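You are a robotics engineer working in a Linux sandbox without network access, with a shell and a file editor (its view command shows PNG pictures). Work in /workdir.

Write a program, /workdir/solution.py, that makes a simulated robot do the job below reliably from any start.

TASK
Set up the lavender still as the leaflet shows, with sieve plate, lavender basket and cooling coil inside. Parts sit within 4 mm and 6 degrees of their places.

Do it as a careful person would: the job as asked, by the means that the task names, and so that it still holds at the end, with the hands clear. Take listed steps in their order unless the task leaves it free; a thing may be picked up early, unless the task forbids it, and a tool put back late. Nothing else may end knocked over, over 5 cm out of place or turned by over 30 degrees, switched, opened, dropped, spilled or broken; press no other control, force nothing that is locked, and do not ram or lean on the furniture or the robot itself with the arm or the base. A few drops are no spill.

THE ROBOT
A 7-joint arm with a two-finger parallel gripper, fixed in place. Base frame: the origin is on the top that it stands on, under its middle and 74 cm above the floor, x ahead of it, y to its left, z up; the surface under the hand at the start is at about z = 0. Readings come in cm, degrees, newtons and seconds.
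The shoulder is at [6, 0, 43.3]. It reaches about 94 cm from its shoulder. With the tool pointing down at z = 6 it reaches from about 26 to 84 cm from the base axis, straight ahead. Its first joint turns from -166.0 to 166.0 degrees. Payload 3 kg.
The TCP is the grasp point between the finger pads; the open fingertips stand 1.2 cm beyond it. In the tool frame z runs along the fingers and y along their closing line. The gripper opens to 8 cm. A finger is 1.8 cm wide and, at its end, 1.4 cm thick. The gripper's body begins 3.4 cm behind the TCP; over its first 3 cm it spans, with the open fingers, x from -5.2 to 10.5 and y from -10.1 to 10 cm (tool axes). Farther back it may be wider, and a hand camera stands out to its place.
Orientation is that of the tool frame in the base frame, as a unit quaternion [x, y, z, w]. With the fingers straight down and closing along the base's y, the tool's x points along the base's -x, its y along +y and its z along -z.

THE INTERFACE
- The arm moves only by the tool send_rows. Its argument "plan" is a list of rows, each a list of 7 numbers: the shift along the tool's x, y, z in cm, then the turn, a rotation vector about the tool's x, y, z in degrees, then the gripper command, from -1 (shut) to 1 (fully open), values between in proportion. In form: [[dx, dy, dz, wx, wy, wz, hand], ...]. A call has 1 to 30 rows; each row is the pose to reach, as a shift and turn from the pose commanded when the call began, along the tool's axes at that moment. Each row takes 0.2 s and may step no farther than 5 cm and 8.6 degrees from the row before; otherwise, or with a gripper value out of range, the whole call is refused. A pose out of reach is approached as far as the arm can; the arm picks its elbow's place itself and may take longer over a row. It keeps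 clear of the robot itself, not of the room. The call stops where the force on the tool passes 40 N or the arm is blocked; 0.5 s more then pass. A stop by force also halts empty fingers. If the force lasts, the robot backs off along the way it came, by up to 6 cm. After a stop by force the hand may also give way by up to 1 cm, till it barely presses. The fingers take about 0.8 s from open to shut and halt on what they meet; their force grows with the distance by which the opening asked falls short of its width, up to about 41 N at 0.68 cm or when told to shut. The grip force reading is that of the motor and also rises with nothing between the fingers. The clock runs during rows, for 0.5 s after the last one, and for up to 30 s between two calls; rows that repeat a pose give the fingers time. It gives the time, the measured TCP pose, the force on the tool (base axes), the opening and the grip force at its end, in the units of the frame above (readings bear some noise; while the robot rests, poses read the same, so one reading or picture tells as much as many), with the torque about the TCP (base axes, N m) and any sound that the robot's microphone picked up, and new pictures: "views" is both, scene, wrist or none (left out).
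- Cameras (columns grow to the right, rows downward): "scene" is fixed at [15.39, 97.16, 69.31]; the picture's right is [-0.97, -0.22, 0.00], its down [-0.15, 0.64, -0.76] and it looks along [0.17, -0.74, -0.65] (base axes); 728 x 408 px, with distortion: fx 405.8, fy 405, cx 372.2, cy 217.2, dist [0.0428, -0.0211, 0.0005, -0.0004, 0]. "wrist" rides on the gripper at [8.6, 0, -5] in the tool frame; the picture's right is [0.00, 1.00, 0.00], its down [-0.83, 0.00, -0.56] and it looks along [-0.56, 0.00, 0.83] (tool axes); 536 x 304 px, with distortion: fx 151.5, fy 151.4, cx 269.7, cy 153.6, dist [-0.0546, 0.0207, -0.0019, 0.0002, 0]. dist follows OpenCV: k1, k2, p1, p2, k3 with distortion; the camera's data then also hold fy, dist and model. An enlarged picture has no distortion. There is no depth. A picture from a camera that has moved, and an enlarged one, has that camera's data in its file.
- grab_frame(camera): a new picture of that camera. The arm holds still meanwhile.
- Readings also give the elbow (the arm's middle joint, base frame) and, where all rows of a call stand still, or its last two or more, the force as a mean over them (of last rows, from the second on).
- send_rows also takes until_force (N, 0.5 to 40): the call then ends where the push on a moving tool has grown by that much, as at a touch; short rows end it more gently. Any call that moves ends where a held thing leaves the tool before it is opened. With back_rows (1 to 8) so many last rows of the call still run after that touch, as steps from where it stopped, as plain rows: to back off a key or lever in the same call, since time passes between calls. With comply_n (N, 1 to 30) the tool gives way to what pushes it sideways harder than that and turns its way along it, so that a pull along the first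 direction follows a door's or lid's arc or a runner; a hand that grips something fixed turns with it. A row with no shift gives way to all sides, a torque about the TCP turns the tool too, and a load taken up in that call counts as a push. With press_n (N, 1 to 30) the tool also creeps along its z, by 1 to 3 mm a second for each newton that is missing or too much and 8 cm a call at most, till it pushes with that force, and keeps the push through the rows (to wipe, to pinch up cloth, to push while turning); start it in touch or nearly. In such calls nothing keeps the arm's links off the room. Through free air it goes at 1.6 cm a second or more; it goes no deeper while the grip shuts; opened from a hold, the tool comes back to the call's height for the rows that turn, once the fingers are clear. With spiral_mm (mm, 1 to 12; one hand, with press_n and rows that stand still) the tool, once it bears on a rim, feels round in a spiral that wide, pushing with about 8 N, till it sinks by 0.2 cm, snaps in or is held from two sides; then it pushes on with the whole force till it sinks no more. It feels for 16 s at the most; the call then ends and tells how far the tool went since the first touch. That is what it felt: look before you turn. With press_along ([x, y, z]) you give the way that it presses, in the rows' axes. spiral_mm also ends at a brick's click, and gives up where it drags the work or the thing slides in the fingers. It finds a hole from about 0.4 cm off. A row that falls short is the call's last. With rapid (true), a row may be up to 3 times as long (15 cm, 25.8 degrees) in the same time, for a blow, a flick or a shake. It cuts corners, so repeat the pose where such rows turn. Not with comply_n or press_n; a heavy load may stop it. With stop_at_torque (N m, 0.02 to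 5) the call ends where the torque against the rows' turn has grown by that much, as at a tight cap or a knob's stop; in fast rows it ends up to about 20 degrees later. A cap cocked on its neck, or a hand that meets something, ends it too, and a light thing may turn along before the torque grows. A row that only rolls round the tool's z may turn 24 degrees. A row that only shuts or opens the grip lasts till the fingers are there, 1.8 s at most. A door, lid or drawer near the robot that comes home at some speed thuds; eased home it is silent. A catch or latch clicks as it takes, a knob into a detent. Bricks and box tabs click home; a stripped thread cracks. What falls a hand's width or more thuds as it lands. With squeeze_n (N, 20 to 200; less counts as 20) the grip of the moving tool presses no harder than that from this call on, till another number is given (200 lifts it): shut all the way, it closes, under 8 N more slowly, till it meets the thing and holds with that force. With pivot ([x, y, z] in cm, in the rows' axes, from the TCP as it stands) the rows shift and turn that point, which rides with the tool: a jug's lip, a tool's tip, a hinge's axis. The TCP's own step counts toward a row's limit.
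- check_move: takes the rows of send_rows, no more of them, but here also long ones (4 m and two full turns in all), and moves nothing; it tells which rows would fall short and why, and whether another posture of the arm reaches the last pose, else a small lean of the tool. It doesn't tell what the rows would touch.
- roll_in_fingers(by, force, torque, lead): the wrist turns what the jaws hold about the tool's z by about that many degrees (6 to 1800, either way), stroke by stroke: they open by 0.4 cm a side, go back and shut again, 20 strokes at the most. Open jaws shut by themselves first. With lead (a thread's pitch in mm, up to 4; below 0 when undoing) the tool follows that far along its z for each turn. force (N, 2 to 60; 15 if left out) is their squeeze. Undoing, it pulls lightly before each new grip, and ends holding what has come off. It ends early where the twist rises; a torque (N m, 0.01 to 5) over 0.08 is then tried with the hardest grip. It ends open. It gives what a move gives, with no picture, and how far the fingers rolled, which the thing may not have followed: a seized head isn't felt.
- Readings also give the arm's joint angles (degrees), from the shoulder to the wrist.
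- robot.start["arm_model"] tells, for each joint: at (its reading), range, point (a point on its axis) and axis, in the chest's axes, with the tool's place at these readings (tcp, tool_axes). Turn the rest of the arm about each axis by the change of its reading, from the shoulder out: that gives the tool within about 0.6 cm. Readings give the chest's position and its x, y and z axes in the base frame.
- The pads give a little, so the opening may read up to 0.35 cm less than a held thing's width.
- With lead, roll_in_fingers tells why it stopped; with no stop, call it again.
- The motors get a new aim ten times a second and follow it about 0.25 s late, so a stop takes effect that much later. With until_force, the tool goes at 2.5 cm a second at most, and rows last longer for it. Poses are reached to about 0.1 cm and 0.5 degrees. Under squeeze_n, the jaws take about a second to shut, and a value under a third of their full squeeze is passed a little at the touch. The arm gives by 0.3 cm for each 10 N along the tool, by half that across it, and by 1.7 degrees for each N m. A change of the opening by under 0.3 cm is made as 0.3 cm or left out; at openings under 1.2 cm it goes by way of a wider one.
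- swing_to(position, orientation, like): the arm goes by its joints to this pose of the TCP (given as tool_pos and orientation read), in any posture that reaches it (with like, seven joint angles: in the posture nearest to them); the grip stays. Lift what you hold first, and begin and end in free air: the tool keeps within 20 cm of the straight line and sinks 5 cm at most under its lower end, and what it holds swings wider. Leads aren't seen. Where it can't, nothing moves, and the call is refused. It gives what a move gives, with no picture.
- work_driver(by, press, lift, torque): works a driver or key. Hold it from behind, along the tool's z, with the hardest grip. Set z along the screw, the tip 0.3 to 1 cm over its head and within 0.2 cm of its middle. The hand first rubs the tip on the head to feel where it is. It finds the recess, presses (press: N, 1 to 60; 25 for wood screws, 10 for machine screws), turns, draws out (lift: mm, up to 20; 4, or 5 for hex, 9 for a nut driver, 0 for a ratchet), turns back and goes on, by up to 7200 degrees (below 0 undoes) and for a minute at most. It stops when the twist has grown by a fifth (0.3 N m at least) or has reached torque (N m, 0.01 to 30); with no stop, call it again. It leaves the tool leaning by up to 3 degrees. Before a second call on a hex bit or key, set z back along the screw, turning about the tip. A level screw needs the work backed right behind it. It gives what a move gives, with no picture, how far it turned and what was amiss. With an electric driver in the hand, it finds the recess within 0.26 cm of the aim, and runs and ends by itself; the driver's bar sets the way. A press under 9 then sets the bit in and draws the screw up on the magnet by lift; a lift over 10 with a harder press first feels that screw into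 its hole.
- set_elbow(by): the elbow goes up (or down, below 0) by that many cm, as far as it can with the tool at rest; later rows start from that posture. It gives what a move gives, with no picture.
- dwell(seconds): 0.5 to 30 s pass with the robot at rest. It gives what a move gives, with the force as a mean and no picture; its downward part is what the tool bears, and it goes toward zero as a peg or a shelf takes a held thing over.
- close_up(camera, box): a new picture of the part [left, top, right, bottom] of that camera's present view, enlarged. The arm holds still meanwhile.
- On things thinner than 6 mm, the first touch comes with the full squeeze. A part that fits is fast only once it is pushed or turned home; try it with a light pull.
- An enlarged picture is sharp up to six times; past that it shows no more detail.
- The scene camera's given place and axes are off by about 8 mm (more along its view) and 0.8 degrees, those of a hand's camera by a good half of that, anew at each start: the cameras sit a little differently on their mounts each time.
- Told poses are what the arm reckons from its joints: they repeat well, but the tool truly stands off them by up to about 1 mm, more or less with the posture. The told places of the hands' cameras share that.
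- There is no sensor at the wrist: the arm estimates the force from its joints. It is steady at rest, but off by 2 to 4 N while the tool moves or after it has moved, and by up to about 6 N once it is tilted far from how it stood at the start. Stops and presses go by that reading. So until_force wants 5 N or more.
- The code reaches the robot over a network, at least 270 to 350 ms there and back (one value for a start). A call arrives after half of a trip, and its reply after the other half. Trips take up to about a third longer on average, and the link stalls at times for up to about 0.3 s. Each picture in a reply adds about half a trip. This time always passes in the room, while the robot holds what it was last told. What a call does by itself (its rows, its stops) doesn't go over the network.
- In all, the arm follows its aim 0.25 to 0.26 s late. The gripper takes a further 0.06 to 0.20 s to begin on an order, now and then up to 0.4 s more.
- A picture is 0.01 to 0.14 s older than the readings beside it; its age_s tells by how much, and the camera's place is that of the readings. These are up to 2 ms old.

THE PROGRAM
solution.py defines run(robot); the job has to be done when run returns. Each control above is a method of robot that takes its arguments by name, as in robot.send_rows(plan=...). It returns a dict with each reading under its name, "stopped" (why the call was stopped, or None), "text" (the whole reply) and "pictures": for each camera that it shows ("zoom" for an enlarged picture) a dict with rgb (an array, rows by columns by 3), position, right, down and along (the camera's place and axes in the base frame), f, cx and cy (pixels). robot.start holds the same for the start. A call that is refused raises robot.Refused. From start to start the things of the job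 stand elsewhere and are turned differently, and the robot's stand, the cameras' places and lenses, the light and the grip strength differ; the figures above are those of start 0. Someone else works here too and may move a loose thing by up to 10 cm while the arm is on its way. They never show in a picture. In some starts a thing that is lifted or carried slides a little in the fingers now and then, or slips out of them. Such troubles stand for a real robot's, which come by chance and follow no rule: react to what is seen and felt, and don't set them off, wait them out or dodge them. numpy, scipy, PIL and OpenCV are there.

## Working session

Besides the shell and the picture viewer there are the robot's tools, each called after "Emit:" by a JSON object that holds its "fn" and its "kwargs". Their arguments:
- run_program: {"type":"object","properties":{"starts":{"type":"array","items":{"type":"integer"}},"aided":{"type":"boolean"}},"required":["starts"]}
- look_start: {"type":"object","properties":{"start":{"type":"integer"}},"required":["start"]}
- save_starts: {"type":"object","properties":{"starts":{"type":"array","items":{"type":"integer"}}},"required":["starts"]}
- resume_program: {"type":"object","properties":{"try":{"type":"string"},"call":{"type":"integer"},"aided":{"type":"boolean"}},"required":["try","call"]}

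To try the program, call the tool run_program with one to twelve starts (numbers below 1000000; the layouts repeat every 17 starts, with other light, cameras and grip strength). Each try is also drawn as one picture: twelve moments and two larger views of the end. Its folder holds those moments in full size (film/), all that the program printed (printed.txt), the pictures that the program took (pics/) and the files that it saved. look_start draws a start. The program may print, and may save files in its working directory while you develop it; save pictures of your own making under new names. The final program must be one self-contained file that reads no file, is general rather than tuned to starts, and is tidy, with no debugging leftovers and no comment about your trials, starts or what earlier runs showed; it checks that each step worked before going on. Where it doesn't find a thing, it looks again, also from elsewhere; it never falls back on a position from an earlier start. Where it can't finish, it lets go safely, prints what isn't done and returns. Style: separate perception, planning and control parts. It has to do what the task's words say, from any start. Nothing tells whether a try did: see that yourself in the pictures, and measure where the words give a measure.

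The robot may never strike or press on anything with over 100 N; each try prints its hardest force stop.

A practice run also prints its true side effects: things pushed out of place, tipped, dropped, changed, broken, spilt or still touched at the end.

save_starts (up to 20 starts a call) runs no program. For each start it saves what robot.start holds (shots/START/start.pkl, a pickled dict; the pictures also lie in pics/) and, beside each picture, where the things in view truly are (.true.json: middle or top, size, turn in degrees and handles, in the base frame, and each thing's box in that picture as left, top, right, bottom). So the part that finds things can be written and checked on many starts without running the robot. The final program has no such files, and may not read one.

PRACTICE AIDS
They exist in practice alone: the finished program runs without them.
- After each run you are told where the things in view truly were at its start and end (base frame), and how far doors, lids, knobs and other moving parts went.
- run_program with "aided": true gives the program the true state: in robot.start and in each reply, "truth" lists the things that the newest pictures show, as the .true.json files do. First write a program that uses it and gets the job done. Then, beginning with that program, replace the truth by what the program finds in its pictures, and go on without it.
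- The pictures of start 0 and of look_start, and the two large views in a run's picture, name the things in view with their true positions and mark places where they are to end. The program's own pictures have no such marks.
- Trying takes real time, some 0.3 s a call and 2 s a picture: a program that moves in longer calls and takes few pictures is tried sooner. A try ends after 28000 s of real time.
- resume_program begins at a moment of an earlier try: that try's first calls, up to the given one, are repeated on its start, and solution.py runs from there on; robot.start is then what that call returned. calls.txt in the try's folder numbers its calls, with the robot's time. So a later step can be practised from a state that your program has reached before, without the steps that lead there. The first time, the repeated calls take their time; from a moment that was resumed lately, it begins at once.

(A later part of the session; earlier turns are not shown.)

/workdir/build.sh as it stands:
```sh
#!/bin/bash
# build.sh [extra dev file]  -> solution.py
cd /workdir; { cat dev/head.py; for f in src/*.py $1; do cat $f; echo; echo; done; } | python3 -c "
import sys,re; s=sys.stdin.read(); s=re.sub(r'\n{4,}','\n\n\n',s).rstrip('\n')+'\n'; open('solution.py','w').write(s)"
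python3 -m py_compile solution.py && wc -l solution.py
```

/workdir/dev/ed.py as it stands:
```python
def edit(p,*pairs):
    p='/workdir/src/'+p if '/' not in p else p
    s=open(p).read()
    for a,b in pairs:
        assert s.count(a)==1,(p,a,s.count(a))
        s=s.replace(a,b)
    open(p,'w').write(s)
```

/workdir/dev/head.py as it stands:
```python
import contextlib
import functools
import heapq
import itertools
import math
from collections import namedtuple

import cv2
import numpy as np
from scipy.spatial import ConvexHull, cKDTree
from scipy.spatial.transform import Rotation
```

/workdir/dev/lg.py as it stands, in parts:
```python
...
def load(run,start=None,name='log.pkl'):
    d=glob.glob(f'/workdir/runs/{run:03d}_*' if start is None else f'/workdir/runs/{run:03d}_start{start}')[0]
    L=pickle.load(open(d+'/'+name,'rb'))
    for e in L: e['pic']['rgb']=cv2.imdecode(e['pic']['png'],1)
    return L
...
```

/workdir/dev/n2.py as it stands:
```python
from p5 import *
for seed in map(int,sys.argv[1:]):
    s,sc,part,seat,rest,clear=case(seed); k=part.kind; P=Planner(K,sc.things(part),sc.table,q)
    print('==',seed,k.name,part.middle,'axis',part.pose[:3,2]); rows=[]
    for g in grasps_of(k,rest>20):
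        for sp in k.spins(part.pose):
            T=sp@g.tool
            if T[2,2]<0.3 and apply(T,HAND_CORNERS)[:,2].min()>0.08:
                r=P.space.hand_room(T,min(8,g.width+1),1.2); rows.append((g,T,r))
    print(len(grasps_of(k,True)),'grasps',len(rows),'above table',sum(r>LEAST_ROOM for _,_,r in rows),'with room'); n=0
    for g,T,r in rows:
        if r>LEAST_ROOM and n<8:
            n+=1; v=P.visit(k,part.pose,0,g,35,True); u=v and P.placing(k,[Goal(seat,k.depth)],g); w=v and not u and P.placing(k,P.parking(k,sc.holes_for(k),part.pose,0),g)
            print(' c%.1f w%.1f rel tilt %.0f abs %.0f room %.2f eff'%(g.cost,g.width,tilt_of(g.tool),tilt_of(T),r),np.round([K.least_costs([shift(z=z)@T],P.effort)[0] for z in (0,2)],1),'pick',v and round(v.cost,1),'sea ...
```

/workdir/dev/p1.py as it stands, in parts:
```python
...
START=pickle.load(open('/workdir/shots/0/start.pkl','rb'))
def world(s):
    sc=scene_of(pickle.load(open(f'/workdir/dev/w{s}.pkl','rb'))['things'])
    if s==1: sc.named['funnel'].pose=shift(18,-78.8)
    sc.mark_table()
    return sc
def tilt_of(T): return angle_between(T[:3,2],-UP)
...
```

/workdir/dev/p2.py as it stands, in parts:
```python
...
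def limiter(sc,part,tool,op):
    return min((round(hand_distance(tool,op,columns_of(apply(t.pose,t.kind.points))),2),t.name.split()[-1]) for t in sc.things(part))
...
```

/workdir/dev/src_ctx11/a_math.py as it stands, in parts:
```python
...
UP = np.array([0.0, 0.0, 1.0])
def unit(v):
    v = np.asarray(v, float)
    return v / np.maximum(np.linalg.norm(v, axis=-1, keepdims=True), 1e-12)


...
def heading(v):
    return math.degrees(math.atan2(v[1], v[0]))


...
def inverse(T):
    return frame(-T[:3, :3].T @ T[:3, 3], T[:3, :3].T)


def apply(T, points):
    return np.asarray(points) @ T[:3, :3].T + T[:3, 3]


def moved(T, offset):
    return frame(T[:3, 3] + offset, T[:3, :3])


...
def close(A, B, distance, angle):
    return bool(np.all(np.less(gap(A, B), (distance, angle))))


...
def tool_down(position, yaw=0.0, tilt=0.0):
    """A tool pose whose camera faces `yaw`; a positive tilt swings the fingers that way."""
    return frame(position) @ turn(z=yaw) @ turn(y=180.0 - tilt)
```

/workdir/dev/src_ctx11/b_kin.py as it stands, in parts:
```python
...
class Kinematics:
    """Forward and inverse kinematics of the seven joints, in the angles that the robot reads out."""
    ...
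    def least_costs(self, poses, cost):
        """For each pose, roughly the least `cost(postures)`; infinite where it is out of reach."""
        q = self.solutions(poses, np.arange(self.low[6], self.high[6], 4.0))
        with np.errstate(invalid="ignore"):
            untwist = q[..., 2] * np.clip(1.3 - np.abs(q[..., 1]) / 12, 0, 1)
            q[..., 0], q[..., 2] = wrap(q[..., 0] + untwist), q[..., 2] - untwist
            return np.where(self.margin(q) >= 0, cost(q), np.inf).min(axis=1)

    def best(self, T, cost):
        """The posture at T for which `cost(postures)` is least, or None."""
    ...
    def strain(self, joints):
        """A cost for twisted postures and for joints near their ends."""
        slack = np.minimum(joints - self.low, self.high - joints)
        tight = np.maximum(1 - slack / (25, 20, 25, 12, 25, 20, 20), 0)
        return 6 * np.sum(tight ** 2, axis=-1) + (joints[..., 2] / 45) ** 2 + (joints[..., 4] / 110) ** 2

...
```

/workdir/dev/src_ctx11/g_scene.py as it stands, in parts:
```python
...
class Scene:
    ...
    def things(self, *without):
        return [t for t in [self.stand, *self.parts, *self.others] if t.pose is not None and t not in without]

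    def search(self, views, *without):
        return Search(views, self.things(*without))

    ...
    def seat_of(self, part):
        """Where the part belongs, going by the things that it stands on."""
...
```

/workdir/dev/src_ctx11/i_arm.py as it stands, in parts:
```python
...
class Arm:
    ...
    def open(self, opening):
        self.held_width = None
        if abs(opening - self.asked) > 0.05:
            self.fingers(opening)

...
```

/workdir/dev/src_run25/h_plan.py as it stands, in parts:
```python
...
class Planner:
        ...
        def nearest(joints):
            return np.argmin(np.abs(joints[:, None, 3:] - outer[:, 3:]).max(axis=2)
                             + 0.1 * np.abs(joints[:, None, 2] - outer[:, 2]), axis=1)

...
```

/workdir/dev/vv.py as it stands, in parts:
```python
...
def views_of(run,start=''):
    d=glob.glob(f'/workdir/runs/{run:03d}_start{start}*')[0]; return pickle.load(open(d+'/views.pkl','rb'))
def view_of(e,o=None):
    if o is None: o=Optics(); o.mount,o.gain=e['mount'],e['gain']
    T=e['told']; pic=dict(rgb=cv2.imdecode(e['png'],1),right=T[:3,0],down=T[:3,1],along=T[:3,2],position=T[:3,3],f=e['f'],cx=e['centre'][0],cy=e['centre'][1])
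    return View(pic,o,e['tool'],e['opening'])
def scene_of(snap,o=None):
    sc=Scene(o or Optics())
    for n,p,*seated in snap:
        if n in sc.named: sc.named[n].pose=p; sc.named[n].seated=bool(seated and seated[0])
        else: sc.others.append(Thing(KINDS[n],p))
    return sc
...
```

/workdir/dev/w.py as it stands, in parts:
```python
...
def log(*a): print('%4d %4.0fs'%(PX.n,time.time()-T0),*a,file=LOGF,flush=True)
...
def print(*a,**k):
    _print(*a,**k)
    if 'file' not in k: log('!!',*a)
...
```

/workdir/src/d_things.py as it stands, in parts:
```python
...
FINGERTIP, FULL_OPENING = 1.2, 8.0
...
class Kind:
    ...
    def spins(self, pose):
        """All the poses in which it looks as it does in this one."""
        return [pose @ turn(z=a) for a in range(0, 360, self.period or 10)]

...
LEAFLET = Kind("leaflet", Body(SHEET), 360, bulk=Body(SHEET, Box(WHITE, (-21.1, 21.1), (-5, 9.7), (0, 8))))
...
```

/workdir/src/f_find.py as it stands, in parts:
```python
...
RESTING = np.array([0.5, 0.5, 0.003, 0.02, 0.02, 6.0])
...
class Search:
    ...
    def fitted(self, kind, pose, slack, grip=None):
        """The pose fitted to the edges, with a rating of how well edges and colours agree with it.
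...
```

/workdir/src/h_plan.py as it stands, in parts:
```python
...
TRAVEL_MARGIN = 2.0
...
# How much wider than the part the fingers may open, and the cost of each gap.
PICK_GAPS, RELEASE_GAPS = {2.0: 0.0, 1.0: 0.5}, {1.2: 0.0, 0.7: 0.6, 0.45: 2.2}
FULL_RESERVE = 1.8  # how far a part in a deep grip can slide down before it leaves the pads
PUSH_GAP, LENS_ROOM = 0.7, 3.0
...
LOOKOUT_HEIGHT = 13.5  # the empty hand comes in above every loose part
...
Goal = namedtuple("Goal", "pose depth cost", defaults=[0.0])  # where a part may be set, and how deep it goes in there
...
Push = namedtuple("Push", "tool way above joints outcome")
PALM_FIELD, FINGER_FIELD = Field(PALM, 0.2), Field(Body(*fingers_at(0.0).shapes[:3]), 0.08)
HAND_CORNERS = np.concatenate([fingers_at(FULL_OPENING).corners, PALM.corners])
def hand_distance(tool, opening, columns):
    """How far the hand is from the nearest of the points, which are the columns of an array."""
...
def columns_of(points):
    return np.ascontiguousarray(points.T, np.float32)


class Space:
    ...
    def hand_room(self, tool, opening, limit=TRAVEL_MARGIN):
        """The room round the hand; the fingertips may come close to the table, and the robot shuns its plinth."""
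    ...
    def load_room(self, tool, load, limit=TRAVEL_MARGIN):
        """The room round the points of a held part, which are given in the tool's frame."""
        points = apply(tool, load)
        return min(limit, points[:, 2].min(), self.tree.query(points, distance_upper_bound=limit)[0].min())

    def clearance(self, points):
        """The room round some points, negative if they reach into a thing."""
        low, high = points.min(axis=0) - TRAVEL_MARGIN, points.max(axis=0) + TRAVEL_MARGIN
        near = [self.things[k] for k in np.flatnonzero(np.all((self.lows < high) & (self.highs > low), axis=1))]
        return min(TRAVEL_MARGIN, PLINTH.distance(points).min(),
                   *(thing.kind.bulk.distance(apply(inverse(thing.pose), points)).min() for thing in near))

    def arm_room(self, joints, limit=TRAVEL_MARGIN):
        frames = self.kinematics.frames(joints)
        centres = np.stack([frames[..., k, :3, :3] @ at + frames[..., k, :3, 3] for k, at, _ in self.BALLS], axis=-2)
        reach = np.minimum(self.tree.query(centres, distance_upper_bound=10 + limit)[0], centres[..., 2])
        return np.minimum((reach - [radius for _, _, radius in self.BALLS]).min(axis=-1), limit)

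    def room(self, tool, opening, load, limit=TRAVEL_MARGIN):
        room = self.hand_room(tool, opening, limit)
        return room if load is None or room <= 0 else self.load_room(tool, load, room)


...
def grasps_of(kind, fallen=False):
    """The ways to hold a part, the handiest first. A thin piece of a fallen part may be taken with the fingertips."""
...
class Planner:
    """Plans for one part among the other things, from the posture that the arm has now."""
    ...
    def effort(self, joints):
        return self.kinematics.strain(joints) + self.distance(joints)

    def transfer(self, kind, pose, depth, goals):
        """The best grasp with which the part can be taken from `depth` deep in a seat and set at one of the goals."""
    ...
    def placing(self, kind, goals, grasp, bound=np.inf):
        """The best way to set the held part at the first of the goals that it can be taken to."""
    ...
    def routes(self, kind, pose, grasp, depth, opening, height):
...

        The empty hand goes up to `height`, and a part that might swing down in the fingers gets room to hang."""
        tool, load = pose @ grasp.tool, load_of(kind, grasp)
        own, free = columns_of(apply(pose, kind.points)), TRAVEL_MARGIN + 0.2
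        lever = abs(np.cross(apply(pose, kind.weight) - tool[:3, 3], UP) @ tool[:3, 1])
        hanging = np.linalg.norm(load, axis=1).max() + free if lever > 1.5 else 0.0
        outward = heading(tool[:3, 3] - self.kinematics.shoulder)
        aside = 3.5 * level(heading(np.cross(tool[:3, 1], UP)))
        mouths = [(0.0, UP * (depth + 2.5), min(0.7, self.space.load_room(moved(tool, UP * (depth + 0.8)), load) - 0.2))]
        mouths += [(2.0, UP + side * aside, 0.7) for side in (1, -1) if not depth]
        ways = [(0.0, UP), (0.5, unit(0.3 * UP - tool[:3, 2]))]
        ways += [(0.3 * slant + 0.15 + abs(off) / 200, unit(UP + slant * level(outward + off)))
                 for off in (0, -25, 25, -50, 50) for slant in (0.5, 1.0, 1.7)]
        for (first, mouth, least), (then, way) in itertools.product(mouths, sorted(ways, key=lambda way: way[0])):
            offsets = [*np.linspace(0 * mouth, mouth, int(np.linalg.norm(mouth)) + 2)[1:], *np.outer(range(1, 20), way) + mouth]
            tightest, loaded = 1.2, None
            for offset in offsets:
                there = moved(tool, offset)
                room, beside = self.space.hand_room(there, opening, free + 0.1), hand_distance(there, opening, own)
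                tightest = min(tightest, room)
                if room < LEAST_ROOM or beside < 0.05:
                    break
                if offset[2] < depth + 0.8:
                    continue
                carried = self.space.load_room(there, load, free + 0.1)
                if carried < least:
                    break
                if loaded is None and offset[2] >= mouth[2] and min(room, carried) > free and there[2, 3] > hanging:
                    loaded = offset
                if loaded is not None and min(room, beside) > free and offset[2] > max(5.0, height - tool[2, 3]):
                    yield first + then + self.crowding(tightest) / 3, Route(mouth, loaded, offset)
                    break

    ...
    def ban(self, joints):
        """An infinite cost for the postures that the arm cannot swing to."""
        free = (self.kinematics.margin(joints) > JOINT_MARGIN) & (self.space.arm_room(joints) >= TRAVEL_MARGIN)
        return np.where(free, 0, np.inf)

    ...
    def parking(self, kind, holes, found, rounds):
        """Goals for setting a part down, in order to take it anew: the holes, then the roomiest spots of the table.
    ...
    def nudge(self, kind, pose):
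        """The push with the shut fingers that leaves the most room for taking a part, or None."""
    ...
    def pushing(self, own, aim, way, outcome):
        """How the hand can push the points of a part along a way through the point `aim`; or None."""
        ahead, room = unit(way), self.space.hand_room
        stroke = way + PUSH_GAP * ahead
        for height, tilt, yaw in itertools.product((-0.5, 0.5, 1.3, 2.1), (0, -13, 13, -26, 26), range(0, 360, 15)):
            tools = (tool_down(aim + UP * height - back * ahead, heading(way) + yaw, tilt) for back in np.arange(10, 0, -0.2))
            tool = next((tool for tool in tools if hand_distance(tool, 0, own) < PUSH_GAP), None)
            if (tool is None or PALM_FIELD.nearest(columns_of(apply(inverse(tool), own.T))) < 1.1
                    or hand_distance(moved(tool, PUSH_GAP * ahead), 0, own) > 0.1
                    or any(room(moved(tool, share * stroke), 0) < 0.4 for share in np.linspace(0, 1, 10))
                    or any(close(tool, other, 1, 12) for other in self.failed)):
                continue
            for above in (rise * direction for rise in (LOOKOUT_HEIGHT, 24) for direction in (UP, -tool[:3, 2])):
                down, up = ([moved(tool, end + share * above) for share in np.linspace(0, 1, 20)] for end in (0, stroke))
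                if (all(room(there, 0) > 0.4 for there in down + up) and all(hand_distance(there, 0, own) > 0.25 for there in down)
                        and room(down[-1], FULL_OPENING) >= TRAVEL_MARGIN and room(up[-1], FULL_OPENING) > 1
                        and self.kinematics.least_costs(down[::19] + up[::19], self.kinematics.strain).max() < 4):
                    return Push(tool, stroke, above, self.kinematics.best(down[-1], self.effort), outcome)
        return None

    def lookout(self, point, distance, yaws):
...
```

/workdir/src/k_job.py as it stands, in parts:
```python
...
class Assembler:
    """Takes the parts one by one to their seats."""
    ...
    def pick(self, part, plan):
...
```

View /workdir/v/a.png

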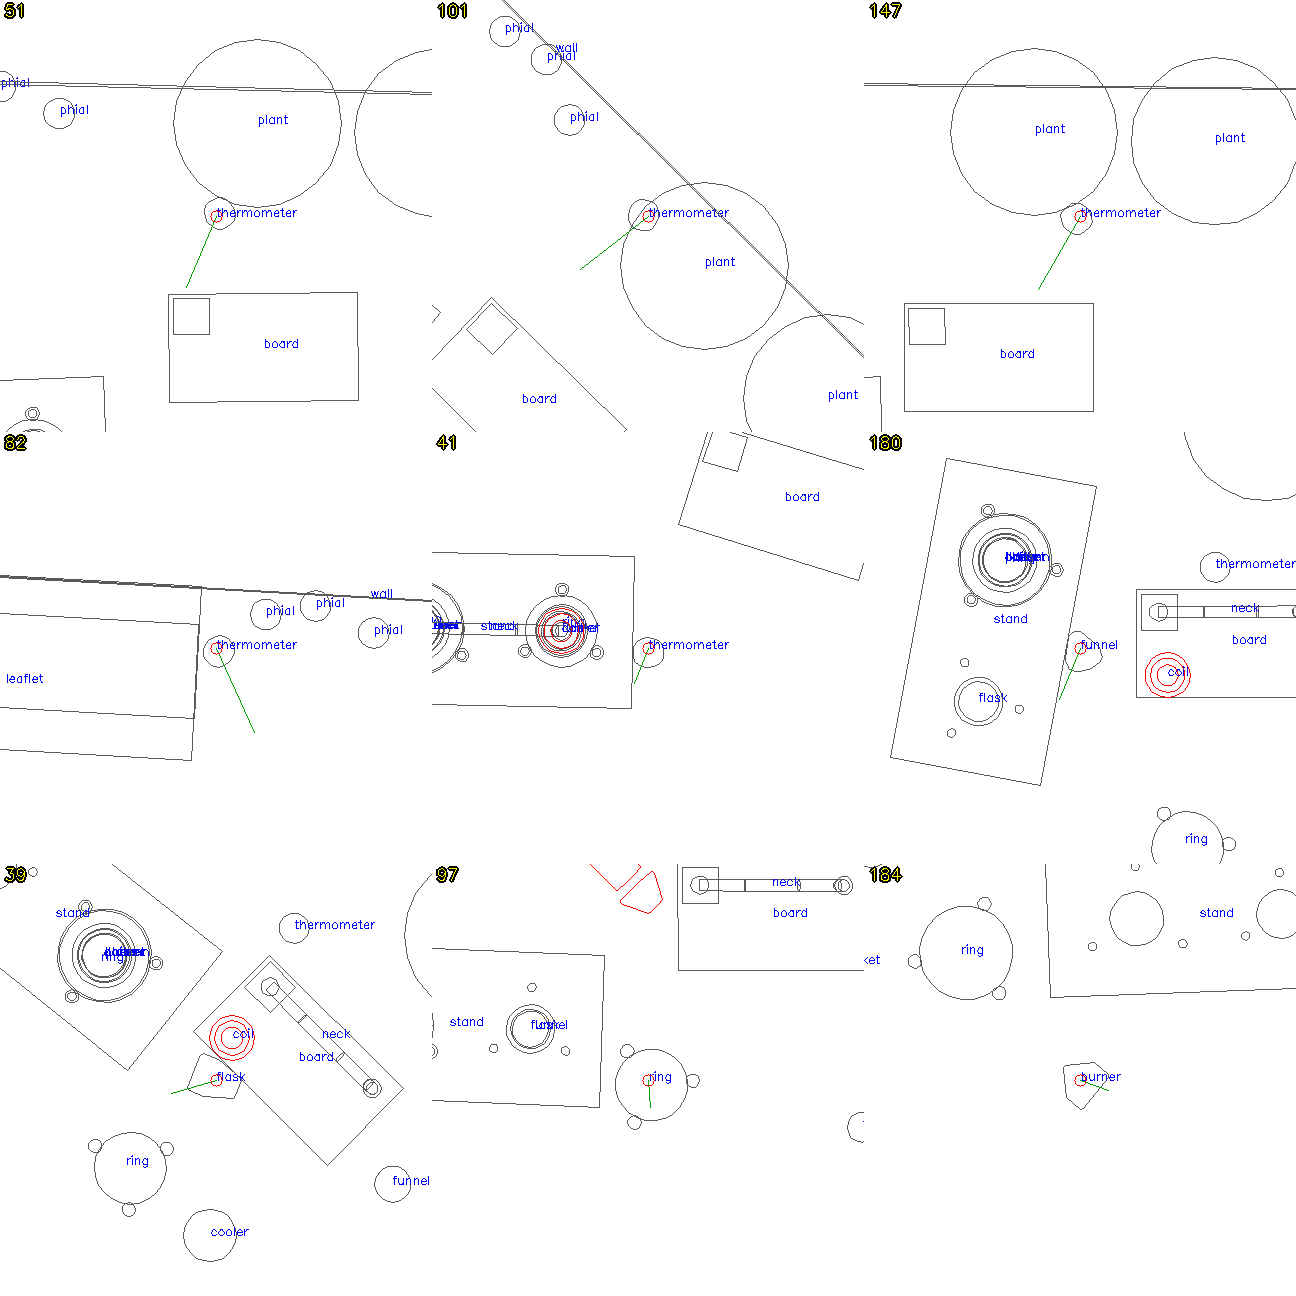

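```bash
cd /workdir/dev && cat ../src/a_math.py | sed -n 1,101p | grep -n "def tool_down" -A8; python3 - <<'E'
from ed import edit
edit('h_plan.py',('PICK_GAPS, RELEASE_GAPS = {2.0: 0.0, 1.0: 0.5},','PICK_GAPS, RELEASE_GAPS = {2.0: 0.0, 1.0: 0.5, 0.65: 6.0},'),
('''        ahead, room = unit(way), self.space.hand_room
        stroke = way + PUSH_GAP * ahead
        for height, tilt, yaw in itertools.product((-0.5, 0.5, 1.3, 2.1), (0, -13, 13, -26, 26), range(0, 360, 15)):
            tools = (tool_down(aim + UP * height - back * ahead, heading(way) + yaw, tilt) for back in np.arange(10, 0, -0.2))
            tool = next((tool for tool in tools if hand_distance(tool, 0, own) < PUSH_GAP), None)
            if (tool is None or PALM_FIELD.nearest(columns_of(apply(inverse(tool), own.T))) < 1.1
                    or hand_distance(moved(tool, PUSH_GAP * ahead), 0, own) > 0.1
                    or any(room(moved(tool, share * stroke), 0) < 0.4 for share in np.linspace(0, 1, 10))
                    or any(close(tool, other, 1, 12) for other in self.failed)):
                continue
            for above in (rise * direction for rise in (LOOKOUT_HEIGHT, 24) for direction in (UP, -tool[:3, 2])):
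                down, up = ([moved(tool, end + share * above) for share in np.linspace(0, 1, 20)] for end in (0, stroke))
                if (all(room(there, 0) > 0.4 for there in down + up) and all(hand_distance(there, 0, own) > 0.25 for there in down)
                        and room(down[-1], FULL_OPENING) >= TRAVEL_MARGIN and room(up[-1], FULL_OPENING) > 1
                        and self.kinematics.least_costs(down[::19] + up[::19], self.kinematics.strain).max() < 4):
                    return Push(tool, stroke, above, self.kinematics.best(down[-1], self.effort), outcome)
        return None
''','''        ahead, tilts = unit(way), (0, -13, 13, -26, 26, -40, 40, -55, -68)
        stroke = way + PUSH_GAP * ahead
        for tilt, height, yaw in itertools.product(tilts, (-0.5, 0.0, 0.5, 1.3, 2.1), range(0, 360, 15)):
            tool = tool_down(aim + UP * height - 10 * ahead, heading(way) + yaw, tilt)
            if self.space.hand_room(moved(tool, 8 * ahead), 0) < -1.5:
                continue
            for _ in range(12):
                tool = moved(tool, ahead * min(hand_distance(tool, 0, own), 2.0))
            if hand_distance(tool, 0, own) > 0.1 or PALM_FIELD.nearest(columns_of(apply(inverse(tool), own.T))) < 0.5:
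                continue
            tool = moved(tool, -PUSH_GAP * ahead)
            if (self.roomy(tool, stroke) and not any(close(tool, other, 1, 12) for other in self.failed)
                    and (above := self.way_down(tool, stroke, own)) is not None):
                joints = self.kinematics.best(moved(tool, above), lambda joints: self.effort(joints) + self.ban(joints))
                if self.ban(joints) == 0:
                    return Push(tool, stroke, above, joints, outcome)
        return None

    def roomy(self, tool, way):
        """Whether the shut hand has room all along a way."""
        return all(self.space.hand_room(moved(tool, share * way), 0) > 0.3 for share in np.linspace(0, 1, 16))

    def way_down(self, tool, stroke, own):
        """An offset from which the hand can come down to push, past the part's points, and by which it can leave; or None."""
        end, back = moved(tool, stroke), -tool[:3, 2]
        for above in (rise * way for rise in (LOOKOUT_HEIGHT, 24) for way in (UP, back, unit(UP + back))):
            tools = [tool, end, moved(tool, above), moved(end, above)]
            if (self.space.hand_room(tools[2], FULL_OPENING) >= TRAVEL_MARGIN and self.space.hand_room(tools[3], FULL_OPENING) > 1
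                    and all(hand_distance(moved(tool, share * above), 0, own) > 0.25 for share in np.linspace(0, 0.5, 16))
                    and self.roomy(tool, above) and self.roomy(end, above)
                    and self.kinematics.least_costs(tools, self.exposure).max() < 6):
                return above
        return None

    def exposure(self, joints):
        """The strain of postures, which is infinite where the arm would touch something."""
        return self.kinematics.strain(joints) + np.where(self.space.arm_room(np.nan_to_num(joints)) < 1.0, np.inf, 0)
'''))
E
(OMP_NUM_THREADS=1 timeout 570 python3 p5.py -r 51 101 147 82 41 180 39 > /tmp/a.txt 2>&1 &  OMP_NUM_THREADS=1 timeout 570 python3 p5.py -r 97 184 179 150 148 52 55 > /tmp/b.txt 2>&1; wait); cat /tmp/a.txt /tmp/b.txt
```

```text
97:def tool_down(position, yaw=0.0, tilt=0.0):
98-    """A tool pose whose camera faces `yaw`; a positive tilt swings the fingers that way."""
99-    return frame(position) @ turn(z=yaw) @ turn(y=180.0 - tilt)
100-
101-
ok  51 L6 thermometer 45 [ 53. -21.] cl2.0 nudge | park45 c23 | seat c16 28s
BAD 101 L5 thermometer 45 [ 40. -50.] cl2.0 NOWAY 27s
BAD 147 L0 thermometer 45 [ 54. -31.] cl2.0 NOWAY 26s
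BAD 82 L12 thermometer 45 [63. 28.] cl0.6 NOWAY 21s
ok  41 L11 thermometer 45 [ 26. -10.] cl0.1 nudge | seat c6 14s
BAD 180 L4 funnel 62 [ 38. -15.] cl0.1 NOWAY 10s
ok  39 L16 flask 90 [ 10. -33.] cl0.1 nudge | nudge | park15 c7 | seat c6 57s
ok  97 L2 ring 0 [20.  2.] cl1.7 nudge | seat c14 29s
BAD 184 L6 burner 90 [ 8. 21.] cl2.0 NOWAY 16s
BAD 179 L16 neck 90 [ 23. -52.] cl0.1 nudge | nudge | NOWAY 18s
ok  150 L8 burner 90 [16. 15.] cl2.0 nudge | nudge | park90 c20 | park25 c8 | seat c7 63s
BAD 148 L1 funnel 62 [ 13. -81.] cl2.0 nudge | NOWAY 21s
BAD 52 L16 funnel 62 [  6. -13.] cl0.1 NOWAY 23s
BAD 55 L16 coil 86 [ 10. -11.] cl0.2 nudge | NOWAY 59s
```

```bash
cd /workdir/dev; cat > n1.py <<'E'
from p1 import *
S=pickle.load(open('/workdir/runs/033_start157/state_onion_dome.pkl','rb'))
e=[e for e in views_of(33,'157') if e['n']==458][0]; sc=scene_of(e['after']); sc.table=S['table']
K=Kinematics(S['start']); part=sc.named['onion dome']; k=part.kind
P=Planner(K,sc.things(part),sc.table,e['joints']); t=time.time()
pl=P.transfer(k,part.pose,0,[Goal(sc.seat_of(part),k.depth)]); print('direct',pl and (pl.cost,pl.pick.opening),time.time()-t)
pl=P.transfer(k,part.pose,0,P.parking(k,[],part.pose,0)); print('park',pl and (pl.cost,pl.pick.opening),time.time()-t)
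r=P.nudge(k,part.pose); print(r and (r.tool[:3,3],r.way,tilt_of(r.tool),r.above),time.time()-t)
V=[view_of(x) for x in views_of(33,'157') if x['n'] in (452,454,458)]
L=[t for t in sc.others if t.kind is LEAFLET][0]; f=sc.search(V,L).fitted(LEAFLET,L.pose,RESTING); print(f.score,f.pose[:3,3]-L.pose[:3,3],heading(f.pose[:3,0])-heading(L.pose[:3,0]))
E
OMP_NUM_THREADS=1 python3 n1.py; OMP_NUM_THREADS=1 python3 p5.py -r 180 > /dev/null; grep -n "def " ../src/h_plan.py | wc -l
```

```text
direct None 3.0546975135803223
park None 5.9141457080841064
None 19.929065942764282
0.3159626720987294 [ 0.31 -0.34 -0.  ] -1.4388259858686894
40
```

```bash
cd /workdir/dev && cat >> n1.py <<'E'
from p2 import limiter
print('dome in leaflet frame',apply(inverse(L.pose),part.middle))
for g in grasps_of(k,True):
    for sp in k.spins(part.pose):
        T=sp@g.tool
        if T[2,2]<0.3 and apply(T,HAND_CORNERS)[:,2].min()>0.08 and g.width<3:
            o=g.width+.65; print('c%.1f'%g.cost,g.tool[:3,3],'rel %.0f abs %.0f'%(tilt_of(g.tool),tilt_of(T)),'low %.2f'%apply(T,HAND_CORNERS)[:,2].min(),'room %.2f'%P.space.hand_room(T,o,1.2),limiter(sc,part,T,o),K.least_costs([T],P.effort).round(1))
import collections
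def spy(own,aim,way,outcome):
    ahead=unit(way); stroke=way+PUSH_GAP*ahead; why=collections.Counter()
    for tilt,height,yaw in itertools.product((0,-13,13,-26,26,-40,40,-55,-68),(-0.5,0,0.5,1.3,2.1),range(0,360,15)):
        tool=tool_down(aim+UP*height-10*ahead,heading(way)+yaw,tilt)
        for _ in range(12): tool=moved(tool,ahead*min(hand_distance(tool,0,own),2.0))
        if hand_distance(tool,0,own)>.1: why['miss']+=1; continue
        if PALM_FIELD.nearest(columns_of(apply(inverse(tool),own.T)))<.5: why['palm']+=1; continue
        tool=moved(tool,-PUSH_GAP*ahead)
        if not P.roomy(tool,stroke): why['room '+str(limiter(sc,part,tool,0))[:12]]+=1; continue
        why['ok%.0f'%K.least_costs([tool],K.strain)[0]]+=1
    print(way.round(1),dict(why))
N=[0]
def lim(*a):
    N[0]+=1
    if N[0] in (2,7,12): spy(*a)
P.pushing=lim; P.nudge(k,part.pose)
E
OMP_NUM_THREADS=1 python3 n1.py 2>&1 | tail -n +5 | cut -c1-250 | head -50; grep -n "def limiter" -A8 p2.py
```

```text
dome in leaflet frame [-24.2   -4.71   3.  ]
c4.0 [0.4  0.   6.15] rel 90 abs 34 low 0.21 room 0.12 (0.16, 'leaflet') [1.2]
c4.0 [-0.4   0.    6.15] rel 90 abs 34 low 0.21 room 0.16 (0.16, 'leaflet') [0.6]
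[-12.   0.   0.] {'palm': 486, "room (-1.79, 'lea": 7, "room (-2.0, 'leaf": 29, "room (-2.2, 'leaf": 20, "room (-1.76, 'lea": 5, "room (-2.4, 'leaf": 15, "room (-1.66, 'lea": 1, "room (-1.8, 'leaf": 21, "room (-1.86, 'lea": 2, "room (-1.89, 'lea": 4,
[-10.4   6.    0. ] {'palm': 472, "room (-3.1, 'leaf": 6, "room (-3.0, 'leaf": 33, "room (-3.4, 'leaf": 22, "room (-3.3, 'leaf": 37, "room (-2.9, 'leaf": 13, "room (-2.62, 'lea": 2, "room (-2.72, 'lea": 4, "room (-2.61, 'lea": 2, "room (-2.96, 'lea":
[-8.5  8.5  0. ] {'palm': 466, "room (-3.1, 'leaf": 21, "room (-3.0, 'leaf": 31, "room (-3.37, 'lea": 3, "room (-3.4, 'leaf": 25, "room (-3.31, 'lea": 1, "room (-3.3, 'leaf": 32, "room (-2.5, 'leaf": 22, "room (-2.62, 'lea": 2, "room (-2.55, 'lea": 1
8:def limiter(sc,part,tool,op):
9-    return min((round(hand_distance(tool,op,columns_of(apply(t.pose,t.kind.points))),2),t.name.split()[-1]) for t in sc.things(part))
10-if __name__=='__main__':
11-    sc,part=upto(int(sys.argv[1]),sys.argv[2]); k=part.kind; P=Planner(K,sc.things(part),sc.table,START['joint angles']); R=[]
12-    print(part.pose[:3,3],part.pose[:3,2],'clear',P.space.clearance(apply(part.pose,k.points)))
13-    for g in grasps_of(k):
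14-        best=max(((P.space.hand_room(p@g.tool,g.width+1,1.2),n,p) for n,p in enumerate(k.spins(part.pose)) if (p@g.tool)[2,2]<.3 and P.space.hand_room(p@g.tool,g.width+1,1.2)!=0),key=lambda x:x[0],default=None)
15-        if best: R.append((best[0],g,best[2]))
16-    for r,g,p in sorted(R,key=lambda x:-x[0]+x[1].cost/50)[:int(sys.argv[3])]:
```

```bash
cd /workdir/dev && python3 - <<'E'
from ed import edit
edit('h_plan.py',('''        mouths = [(0.0, UP * (depth + 2.5), min(0.7, self.space.load_room(moved(tool, UP * (depth + 0.8)), load) - 0.2))]
        mouths += [(2.0, UP + side * aside, 0.7) for side in (1, -1) if not depth]
''','''        least = min(0.7, self.space.clearance(apply(moved(tool, UP * (depth + 0.8)), load)) - 0.2)
        mouths = [(0.0, UP * (depth + 2.5))] + [(2.0, UP + side * aside) for side in (1, -1) if not depth]
'''),
('for (first, mouth, least), (then, way) in','for (first, mouth), (then, way) in'),
('''                if carried < least:
''','''                if carried < 0.7 and self.space.clearance(apply(there, load)) < least:
'''),
('''                if self.ban(joints) == 0:
''','''                if joints is not None and self.ban(joints) == 0:
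'''))
E
OMP_NUM_THREADS=1 python3 n1.py 2>&1 | head -3 | cut -c1-250;  OMP_NUM_THREADS=1 python3 n2.py 180 179 148 184
```

```text
direct None 4.611682653427124
park (np.float64(26.615485044404537), 2.8) 7.325322389602661
None 20.369964599609375
== 180 funnel [ 38.2  -15.27   1.45] axis [-0.82 -0.32  0.47]
245 grasps 201 above table 0 with room
== 179 swan neck [ 22.91 -52.14   1.  ] axis [-0.71  0.71  0.  ]
1787 grasps 116 above table 13 with room
 c8.8 w1.3 rel tilt 87 abs 22 room 0.40 eff [1.3 1.3] pick None seat None park None
 c9.1 w1.3 rel tilt 86 abs 30 room 0.25 eff [1.6 1.6] pick None seat None park None
 c11.1 w1.3 rel tilt 86 abs 30 room 0.25 eff [1.6 1.6] pick None seat None park None
 c11.5 w1.3 rel tilt 87 abs 22 room 0.20 eff [1.3 1.3] pick None seat None park None
 c11.7 w1.3 rel tilt 86 abs 30 room 0.45 eff [1.6 1.6] pick None seat None park None
 c12.7 w1.3 rel tilt 86 abs 30 room 0.25 eff [1.6 1.6] pick None seat None park None
 c13.7 w1.3 rel tilt 86 abs 30 room 0.45 eff [1.6 1.6] pick None seat None park None
 c14.0 w1.3 rel tilt 87 abs 22 room 0.20 eff [1.3 1.3] pick None seat None park None
== 148 funnel [ 12.9  -81.07   1.45] axis [ 0.87 -0.17  0.47]
245 grasps 201 above table 169 with room
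 c0.9 w4.0 rel tilt 15 abs 47 room 0.79 eff [inf inf] pick None seat None park None
 c1.1 w4.0 rel tilt 22 abs 40 room 0.80 eff [inf inf] pick None seat None park None
 c1.2 w4.0 rel tilt 15 abs 47 room 0.67 eff [inf inf] pick None seat None park None
 c1.3 w4.0 rel tilt 22 abs 40 room 0.80 eff [inf inf] pick None seat None park None
 c1.3 w4.0 rel tilt 30 abs 32 room 0.68 eff [inf inf] pick None seat None park None
 c1.3 w4.0 rel tilt 30 abs 32 room 0.68 eff [inf inf] pick None seat None park None
 c1.3 w4.0 rel tilt 30 abs 32 room 0.60 eff [inf inf] pick None seat None park None
 c1.3 w4.0 rel tilt 30 abs 32 room 0.60 eff [inf inf] pick None seat None park None
== 184 spirit burner [ 8.12 21.03  2.5 ] axis [0.63 0.78 0.  ]
213 grasps 266 above table 0 with room
```

```bash
cd /workdir/dev && cat > p6.py <<'E'
"""p6.py layout.. : the whole job planned offline; prints what is out of the ordinary"""
from p1 import *
K=Kinematics(START)
def job(s,sc,verbose=False):
    q=np.array(START['joint angles'],float); out=[]; T0=time.time()
    class Sc:
        failed=[]
        def planner(s,*w): return Planner(K,sc.things(*w),sc.table,q)
    A=Assembler.__new__(Assembler); A.scene=sc; A.scout=Sc(); A.parked=[]
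    for part in sc.parts:
        if part.seated: continue
        k=part.kind; seat=sc.seat_of(part); name=k.name.split()[-1]
        for step in range(5):
            plan=A.plan(part)
            if plan is None:
                push=A.scout.planner(part).nudge(k,part.pose); out.append(name+(' nudge%s t%.0f'%(push.way.round(1),tilt_of(push.tool)) if push else ' NOWAY'))
                if not push: break
                part.pose=push.outcome; continue
            v=A.scout.planner(part).placing(k,[Goal(seat,k.depth)],plan.grasp); ok=v is not None
            if not ok: v=A.scout.planner(part).placing(k,A.parking(A.scout.planner(part),part),plan.grasp); A.parked.append(part)
            if v is None: out.append(name+' NOPARK'); break
            if not ok or plan.cost>16 or plan.pick.opening-plan.grasp.width<.7 and plan.pick.opening<8 or verbose: out.append('%s %s c%.0f gap%.1f'%(name,'seat' if ok else 'park',plan.cost,plan.pick.opening-plan.grasp.width))
            part.pose=v.pose; q=v.joints
            if ok: break
        else: out.append(name+' NOEND')
        part.pose=seat; part.seated=True
    print(s,'%.0fs'%(time.time()-T0),' | '.join(out),flush=True)
if __name__=='__main__':
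    for s in map(int,sys.argv[1:]): job(s,world(s))
E
(OMP_NUM_THREADS=1 timeout 575 python3 p6.py 0 2 4 6 8 10 12 14 16 > /tmp/a.txt 2>&1 &  OMP_NUM_THREADS=1 timeout 575 python3 p6.py 1 3 5 7 9 11 13 15 > /tmp/b.txt 2>&1; wait); cat /tmp/a.txt /tmp/b.txt
```

```text
0 104s burner park c5 gap2.0 | coil park c8 gap2.0
2 101s flask park c4 gap2.0 | funnel park c25 gap1.0 | coil park c6 gap1.0
4 50s 
6 121s flask park c4 gap2.0
8 121s burner park c4 gap2.0
1 105s 
3 108s coil nudge[0.  4.2 0. ] t26
5 75s flask park c4 gap2.0
7 179s flask park c4 gap2.0
```

```bash
cd /workdir/dev && pgrep -af python | head; (OMP_NUM_THREADS=1 timeout 575 python3 p6.py 10 12 14 16 > /tmp/a.txt 2>&1 &  OMP_NUM_THREADS=1 timeout 575 python3 p6.py 9 11 13 15 > /tmp/b.txt 2>&1; wait); cat /tmp/a.txt /tmp/b.txt
```

```text
10 148s flask park c4 gap2.0
12 67s coil nudge[2.1 3.6 0. ] t13 | coil park c8 gap2.0
14 64s coil park c8 gap2.0
16 88s 
9 130s burner park c4 gap2.0
11 79s 
13 121s flask park c4 gap2.0
15 58s 
```

```bash
cd /workdir/dev; python3 - <<'E'
import re,glob,numpy as np
n=0
for f in sorted(g for r in range(22,34) for g in glob.glob(f'/workdir/runs/{r:03d}_start*/log.txt')):
    n+=1; cur=None
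    for l in open(f):
        if '=====' in l: cur=l.split('===== ')[1].strip()
        m=re.search(r'MOVED (.*?) from \[(.*?)\] to \[(.*?)\]',l)
        if m:
            a,b=np.array(m[2].split(),float),np.array(m[3].split(),float)
            if np.linalg.norm(a-b)>1.2: print(f.split('/')[3],l.split()[0],'during',cur,'|',m[1],a[:2].round(),b[:2].round(),'%.1f'%np.linalg.norm(a-b))
        if 'not where it was' in l: print(f.split('/')[3],l.strip()[:70])
print(n)
E
grep -E "funnel" ../runs/033_start154/log.txt | head -4 | cut -c1-160; sed -n 1,30p ../runs/032_start145/log.txt | cut -c1-150
```

```text
022_start1 286 during funnel | funnel [-45. -30.] [-34. -14.] 18.6
022_start1 290 during funnel | funnel [-34. -14.] [-24.   3.] 19.8
023_start2 216 during onion dome | onion dome [ 6. 63.] [15. 61.] 9.3
024_start11 105 during boiler | boiler [39. 55.] [40. 47.] 8.0
024_start12 84 during large ring | large ring [18. 54.] [ 9. 54.] 9.1
024_start6 316 during onion dome | onion dome [38. 42.] [38. 36.] 5.5
026_start25 90  189s !! spirit burner: it is not where it was
026_start25 151  276s !! spirit burner: it is not where it was
026_start25 166  322s !! spirit burner: it is not where it was
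026_start25 180  353s !! spirit burner: it is not where it was
026_start25 196  385s !! spirit burner: it is not where it was
026_start25 212  420s !! spirit burner: it is not where it was
026_start25 230 during spirit burner | spirit burner [ 22. -40.] [ 20. -47.] 7.7
026_start25 259  547s !! spirit burner: it is not where it was
026_start25 279  600s !! spirit burner: it is not where it was
026_start25 302 during spirit burner | spirit burner [ 22. -40.] [ 19. -48.] 8.5
026_start25 307 during spirit burner | spirit burner [ 19. -48.] [ 21. -40.] 8.5
026_start25 313 during spirit burner | spirit burner [ 21. -40.] [ 16. -23.] 17.4
026_start25 317 during spirit burner | spirit burner [ 16. -23.] [ 17. -21.] 2.9
026_start25 325  737s !! spirit burner: it is not where it was
027_start26 220 during lavender basket | lavender basket [37. 11.] [31. 11.] 6.4
027_start27 54 during spirit burner | spirit burner [42. 59.] [47. 54.] 6.9
027_start34 47 during spirit burner | sieve plate [ 5. 43.] [ 4. 37.] 5.6
027_start42 235 during lavender basket | lavender basket [26. 24.] [35. 21.] 9.7
028_start21 111 during boiler | boiler [41. 19.] [45. 27.] 8.3
028_start21 242 during lavender basket | oil phial [67. -7.] [73. -7.] 5.9
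028_start51 185 during short column | short column [44. 43.] [44. 50.] 6.7
031_start121 85 during large ring | large ring [32. 54.] [30. 49.] 5.3
031_start123 175 during short column | short column [40. 36.] [44. 32.] 5.5
031_start128 602 during thermometer | thermometer [  0. -42.] [ -2. -54.] 12.3
031_start128 607 during thermometer | thermometer [ -2. -54.] [ -3. -47.] 6.2
031_start128 611 during thermometer | thermometer [ -3. -47.] [ -0. -51.] 4.4
031_start128 615 during thermometer | thermometer [ -0. -51.] [ -4. -42.] 9.9
031_start128 619 during thermometer | thermometer [ -4. -42.] [  3. -39.] 7.4
031_start128 623 during thermometer | thermometer [  3. -39.] [ 14. -48.] 15.4
031_start128 627 during thermometer | thermometer [ 14. -48.] [  3. -51.] 12.3
031_start128 638 1239s !! thermometer: it is not where it was
032_start145 60 during spirit burner | stand [ 27. -12.] [23. -8.] 5.9
032_start150 189  454s !! short column: it is not where it was
033_start154 354  660s !! funnel: it is not where it was
033_start157 141 during boiler | boiler [41. 19.] [42. 27.] 7.3
58
  41  150s      funnel [48.72 16.73  1.45] err[30.72 95.53 -0.35] tilt 119.2/0
 348  637s ===== funnel
 348  650s  plan funnel c22.7(2.5 11.8) grasp [-0.4  0.   0.3] w 1.5 tilts 31 5 open 3.5 2.7 depth 0.0 0.0 13s
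 354  657s     refit funnel s0.29 err[30.72 95.53 -0.35] tilt 119.2/0
  41  184s survey mount [-0.3   0.02  0.98] [ 0.09 -0.03 -0.48] missing []
  41  184s      stand [ 27.23 -12.35   6.7 ] err[ 4.43 -4.25  0.  ] tilt 0.0/0 yaw-0.3
  41  184s      spirit burner [19.14 13.25  2.25] err[ 0.14  0.05 -0.05] tilt 0.0/0
  41  184s      large ring [46.03  6.01  0.5 ] err[-0.17  1.21  0.  ] tilt 0.0/0 yaw-0.1
  41  184s      boiler [56.34 -3.45  3.9 ] err[ 0.24  0.05 -0.  ] tilt 0.0/0
  41  184s      sieve plate [25.63 24.84  1.2 ] err[0.13 0.04 0.  ] tilt 0.0/0
  41  184s      short column [54.25 32.31  3.75] err[ 0.15  0.11 -0.05] tilt 0.0/0
  41  184s      lavender basket [37.42 11.53  3.55] err[ 0.12  0.13 -0.05] tilt 0.0/0
  41  184s      onion dome [69.04  6.04  3.5 ] err[0.24 0.04 0.  ] tilt 0.0/0
  41  184s      blue flask [ -6.09 -48.24   2.6 ] err[ 0.11 -0.14  0.  ] tilt 0.0/0
  41  184s      funnel [ 22.42 -46.96   1.8 ] err[ 0.22 -0.06 -0.  ] tilt 0.0/0
  41  184s      small ring [  0.96 -25.25   0.5 ] err[-0.14  1.05 -0.  ] tilt 0.0/0 yaw-0.1
  41  184s      tall cooler [-10.95 -33.11   5.  ] err[ 0.05 -0.11  0.  ] tilt 0.0/0
  41  184s      cooling coil [ 36.05 -32.6    2.28] err[ 0.15  0.   -0.02] tilt 85.6/86
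  41  184s      swan neck [ 14.36 -45.31   5.65] err[ 0.16 -0.01 -0.05] tilt 0.0/0 yaw0.1
  41  184s      thermometer [ -3.09 -53.5    1.4 ] err[ 0.11 -0.2   0.  ] tilt 0.0/0 yaw-139.0
  41  184s      parts board [ 11.84 -42.85   2.9 ] err[ 0.14 -0.05  0.  ] tilt 0.0/0 yaw0.1
  41  184s      leaflet [ 71.58 -11.24  13.24] err[-1.12  1.56 -0.06] tilt 0.0/0 yaw0.0
  41  184s      wall [ 51.38 -47.78  34.92] -
  41  184s      oil phial [ 49.75 -46.     4.  ] err[-2.95 -4.6   0.  ] tilt 0.0/0
  41  184s      oil phial [ 52.88 -41.41   4.  ] err[ 0.18 -0.01  0.  ] tilt 0.0/0
  41  184s      oil phial [ 43.   -48.47   4.  ] err[-9.7  -7.07  0.  ] tilt 0.0/0
  41  184s      lavender plant [ 11.92 -76.82   5.15] err[-15.08 -13.82 -10.75] tilt 0.0/0
  41  184s      lavender plant [ 26.73 -63.32   5.15] err[ -0.27  -0.32 -10.75] tilt 0.0/0
  41  184s ===== spirit burner
  41  189s  plan spirit burner c11.8(5.1 2.9) grasp [0.   0.   2.19] w 5.0 tilts 22 22 open 7.0 6.2 depth 0.0 0.7 5s
  45  200s     refit spirit burner s0.73 err[ 0.09 -0.13 -0.05] tilt 0.0/0
  48  206s     refit spirit burner s0.50 err[-0.   -0.11 -0.05] tilt 0.0/0
  55  217s   held [25, 62, 61, 60] shift [-0.15 -0.12  0.29] [-0.  0.  0.] err[ 0.21 -0.14  0.22] tilt 0.1/0 toseat [-12.08  21.58   1.88] 0.1 w4.90 F
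  55  217s  insert spirit burner c3.1 [32.29 -7.52  2.2 ] tilt 22 [ -27.   12.    8.  163.   19.   26. -171.]
```

```bash
cd /workdir && ./build.sh dev/w.py && cat dev/cfg.py | wc -c && pgrep -af "p[56].py"
```

```text
2709 solution.py
0
```

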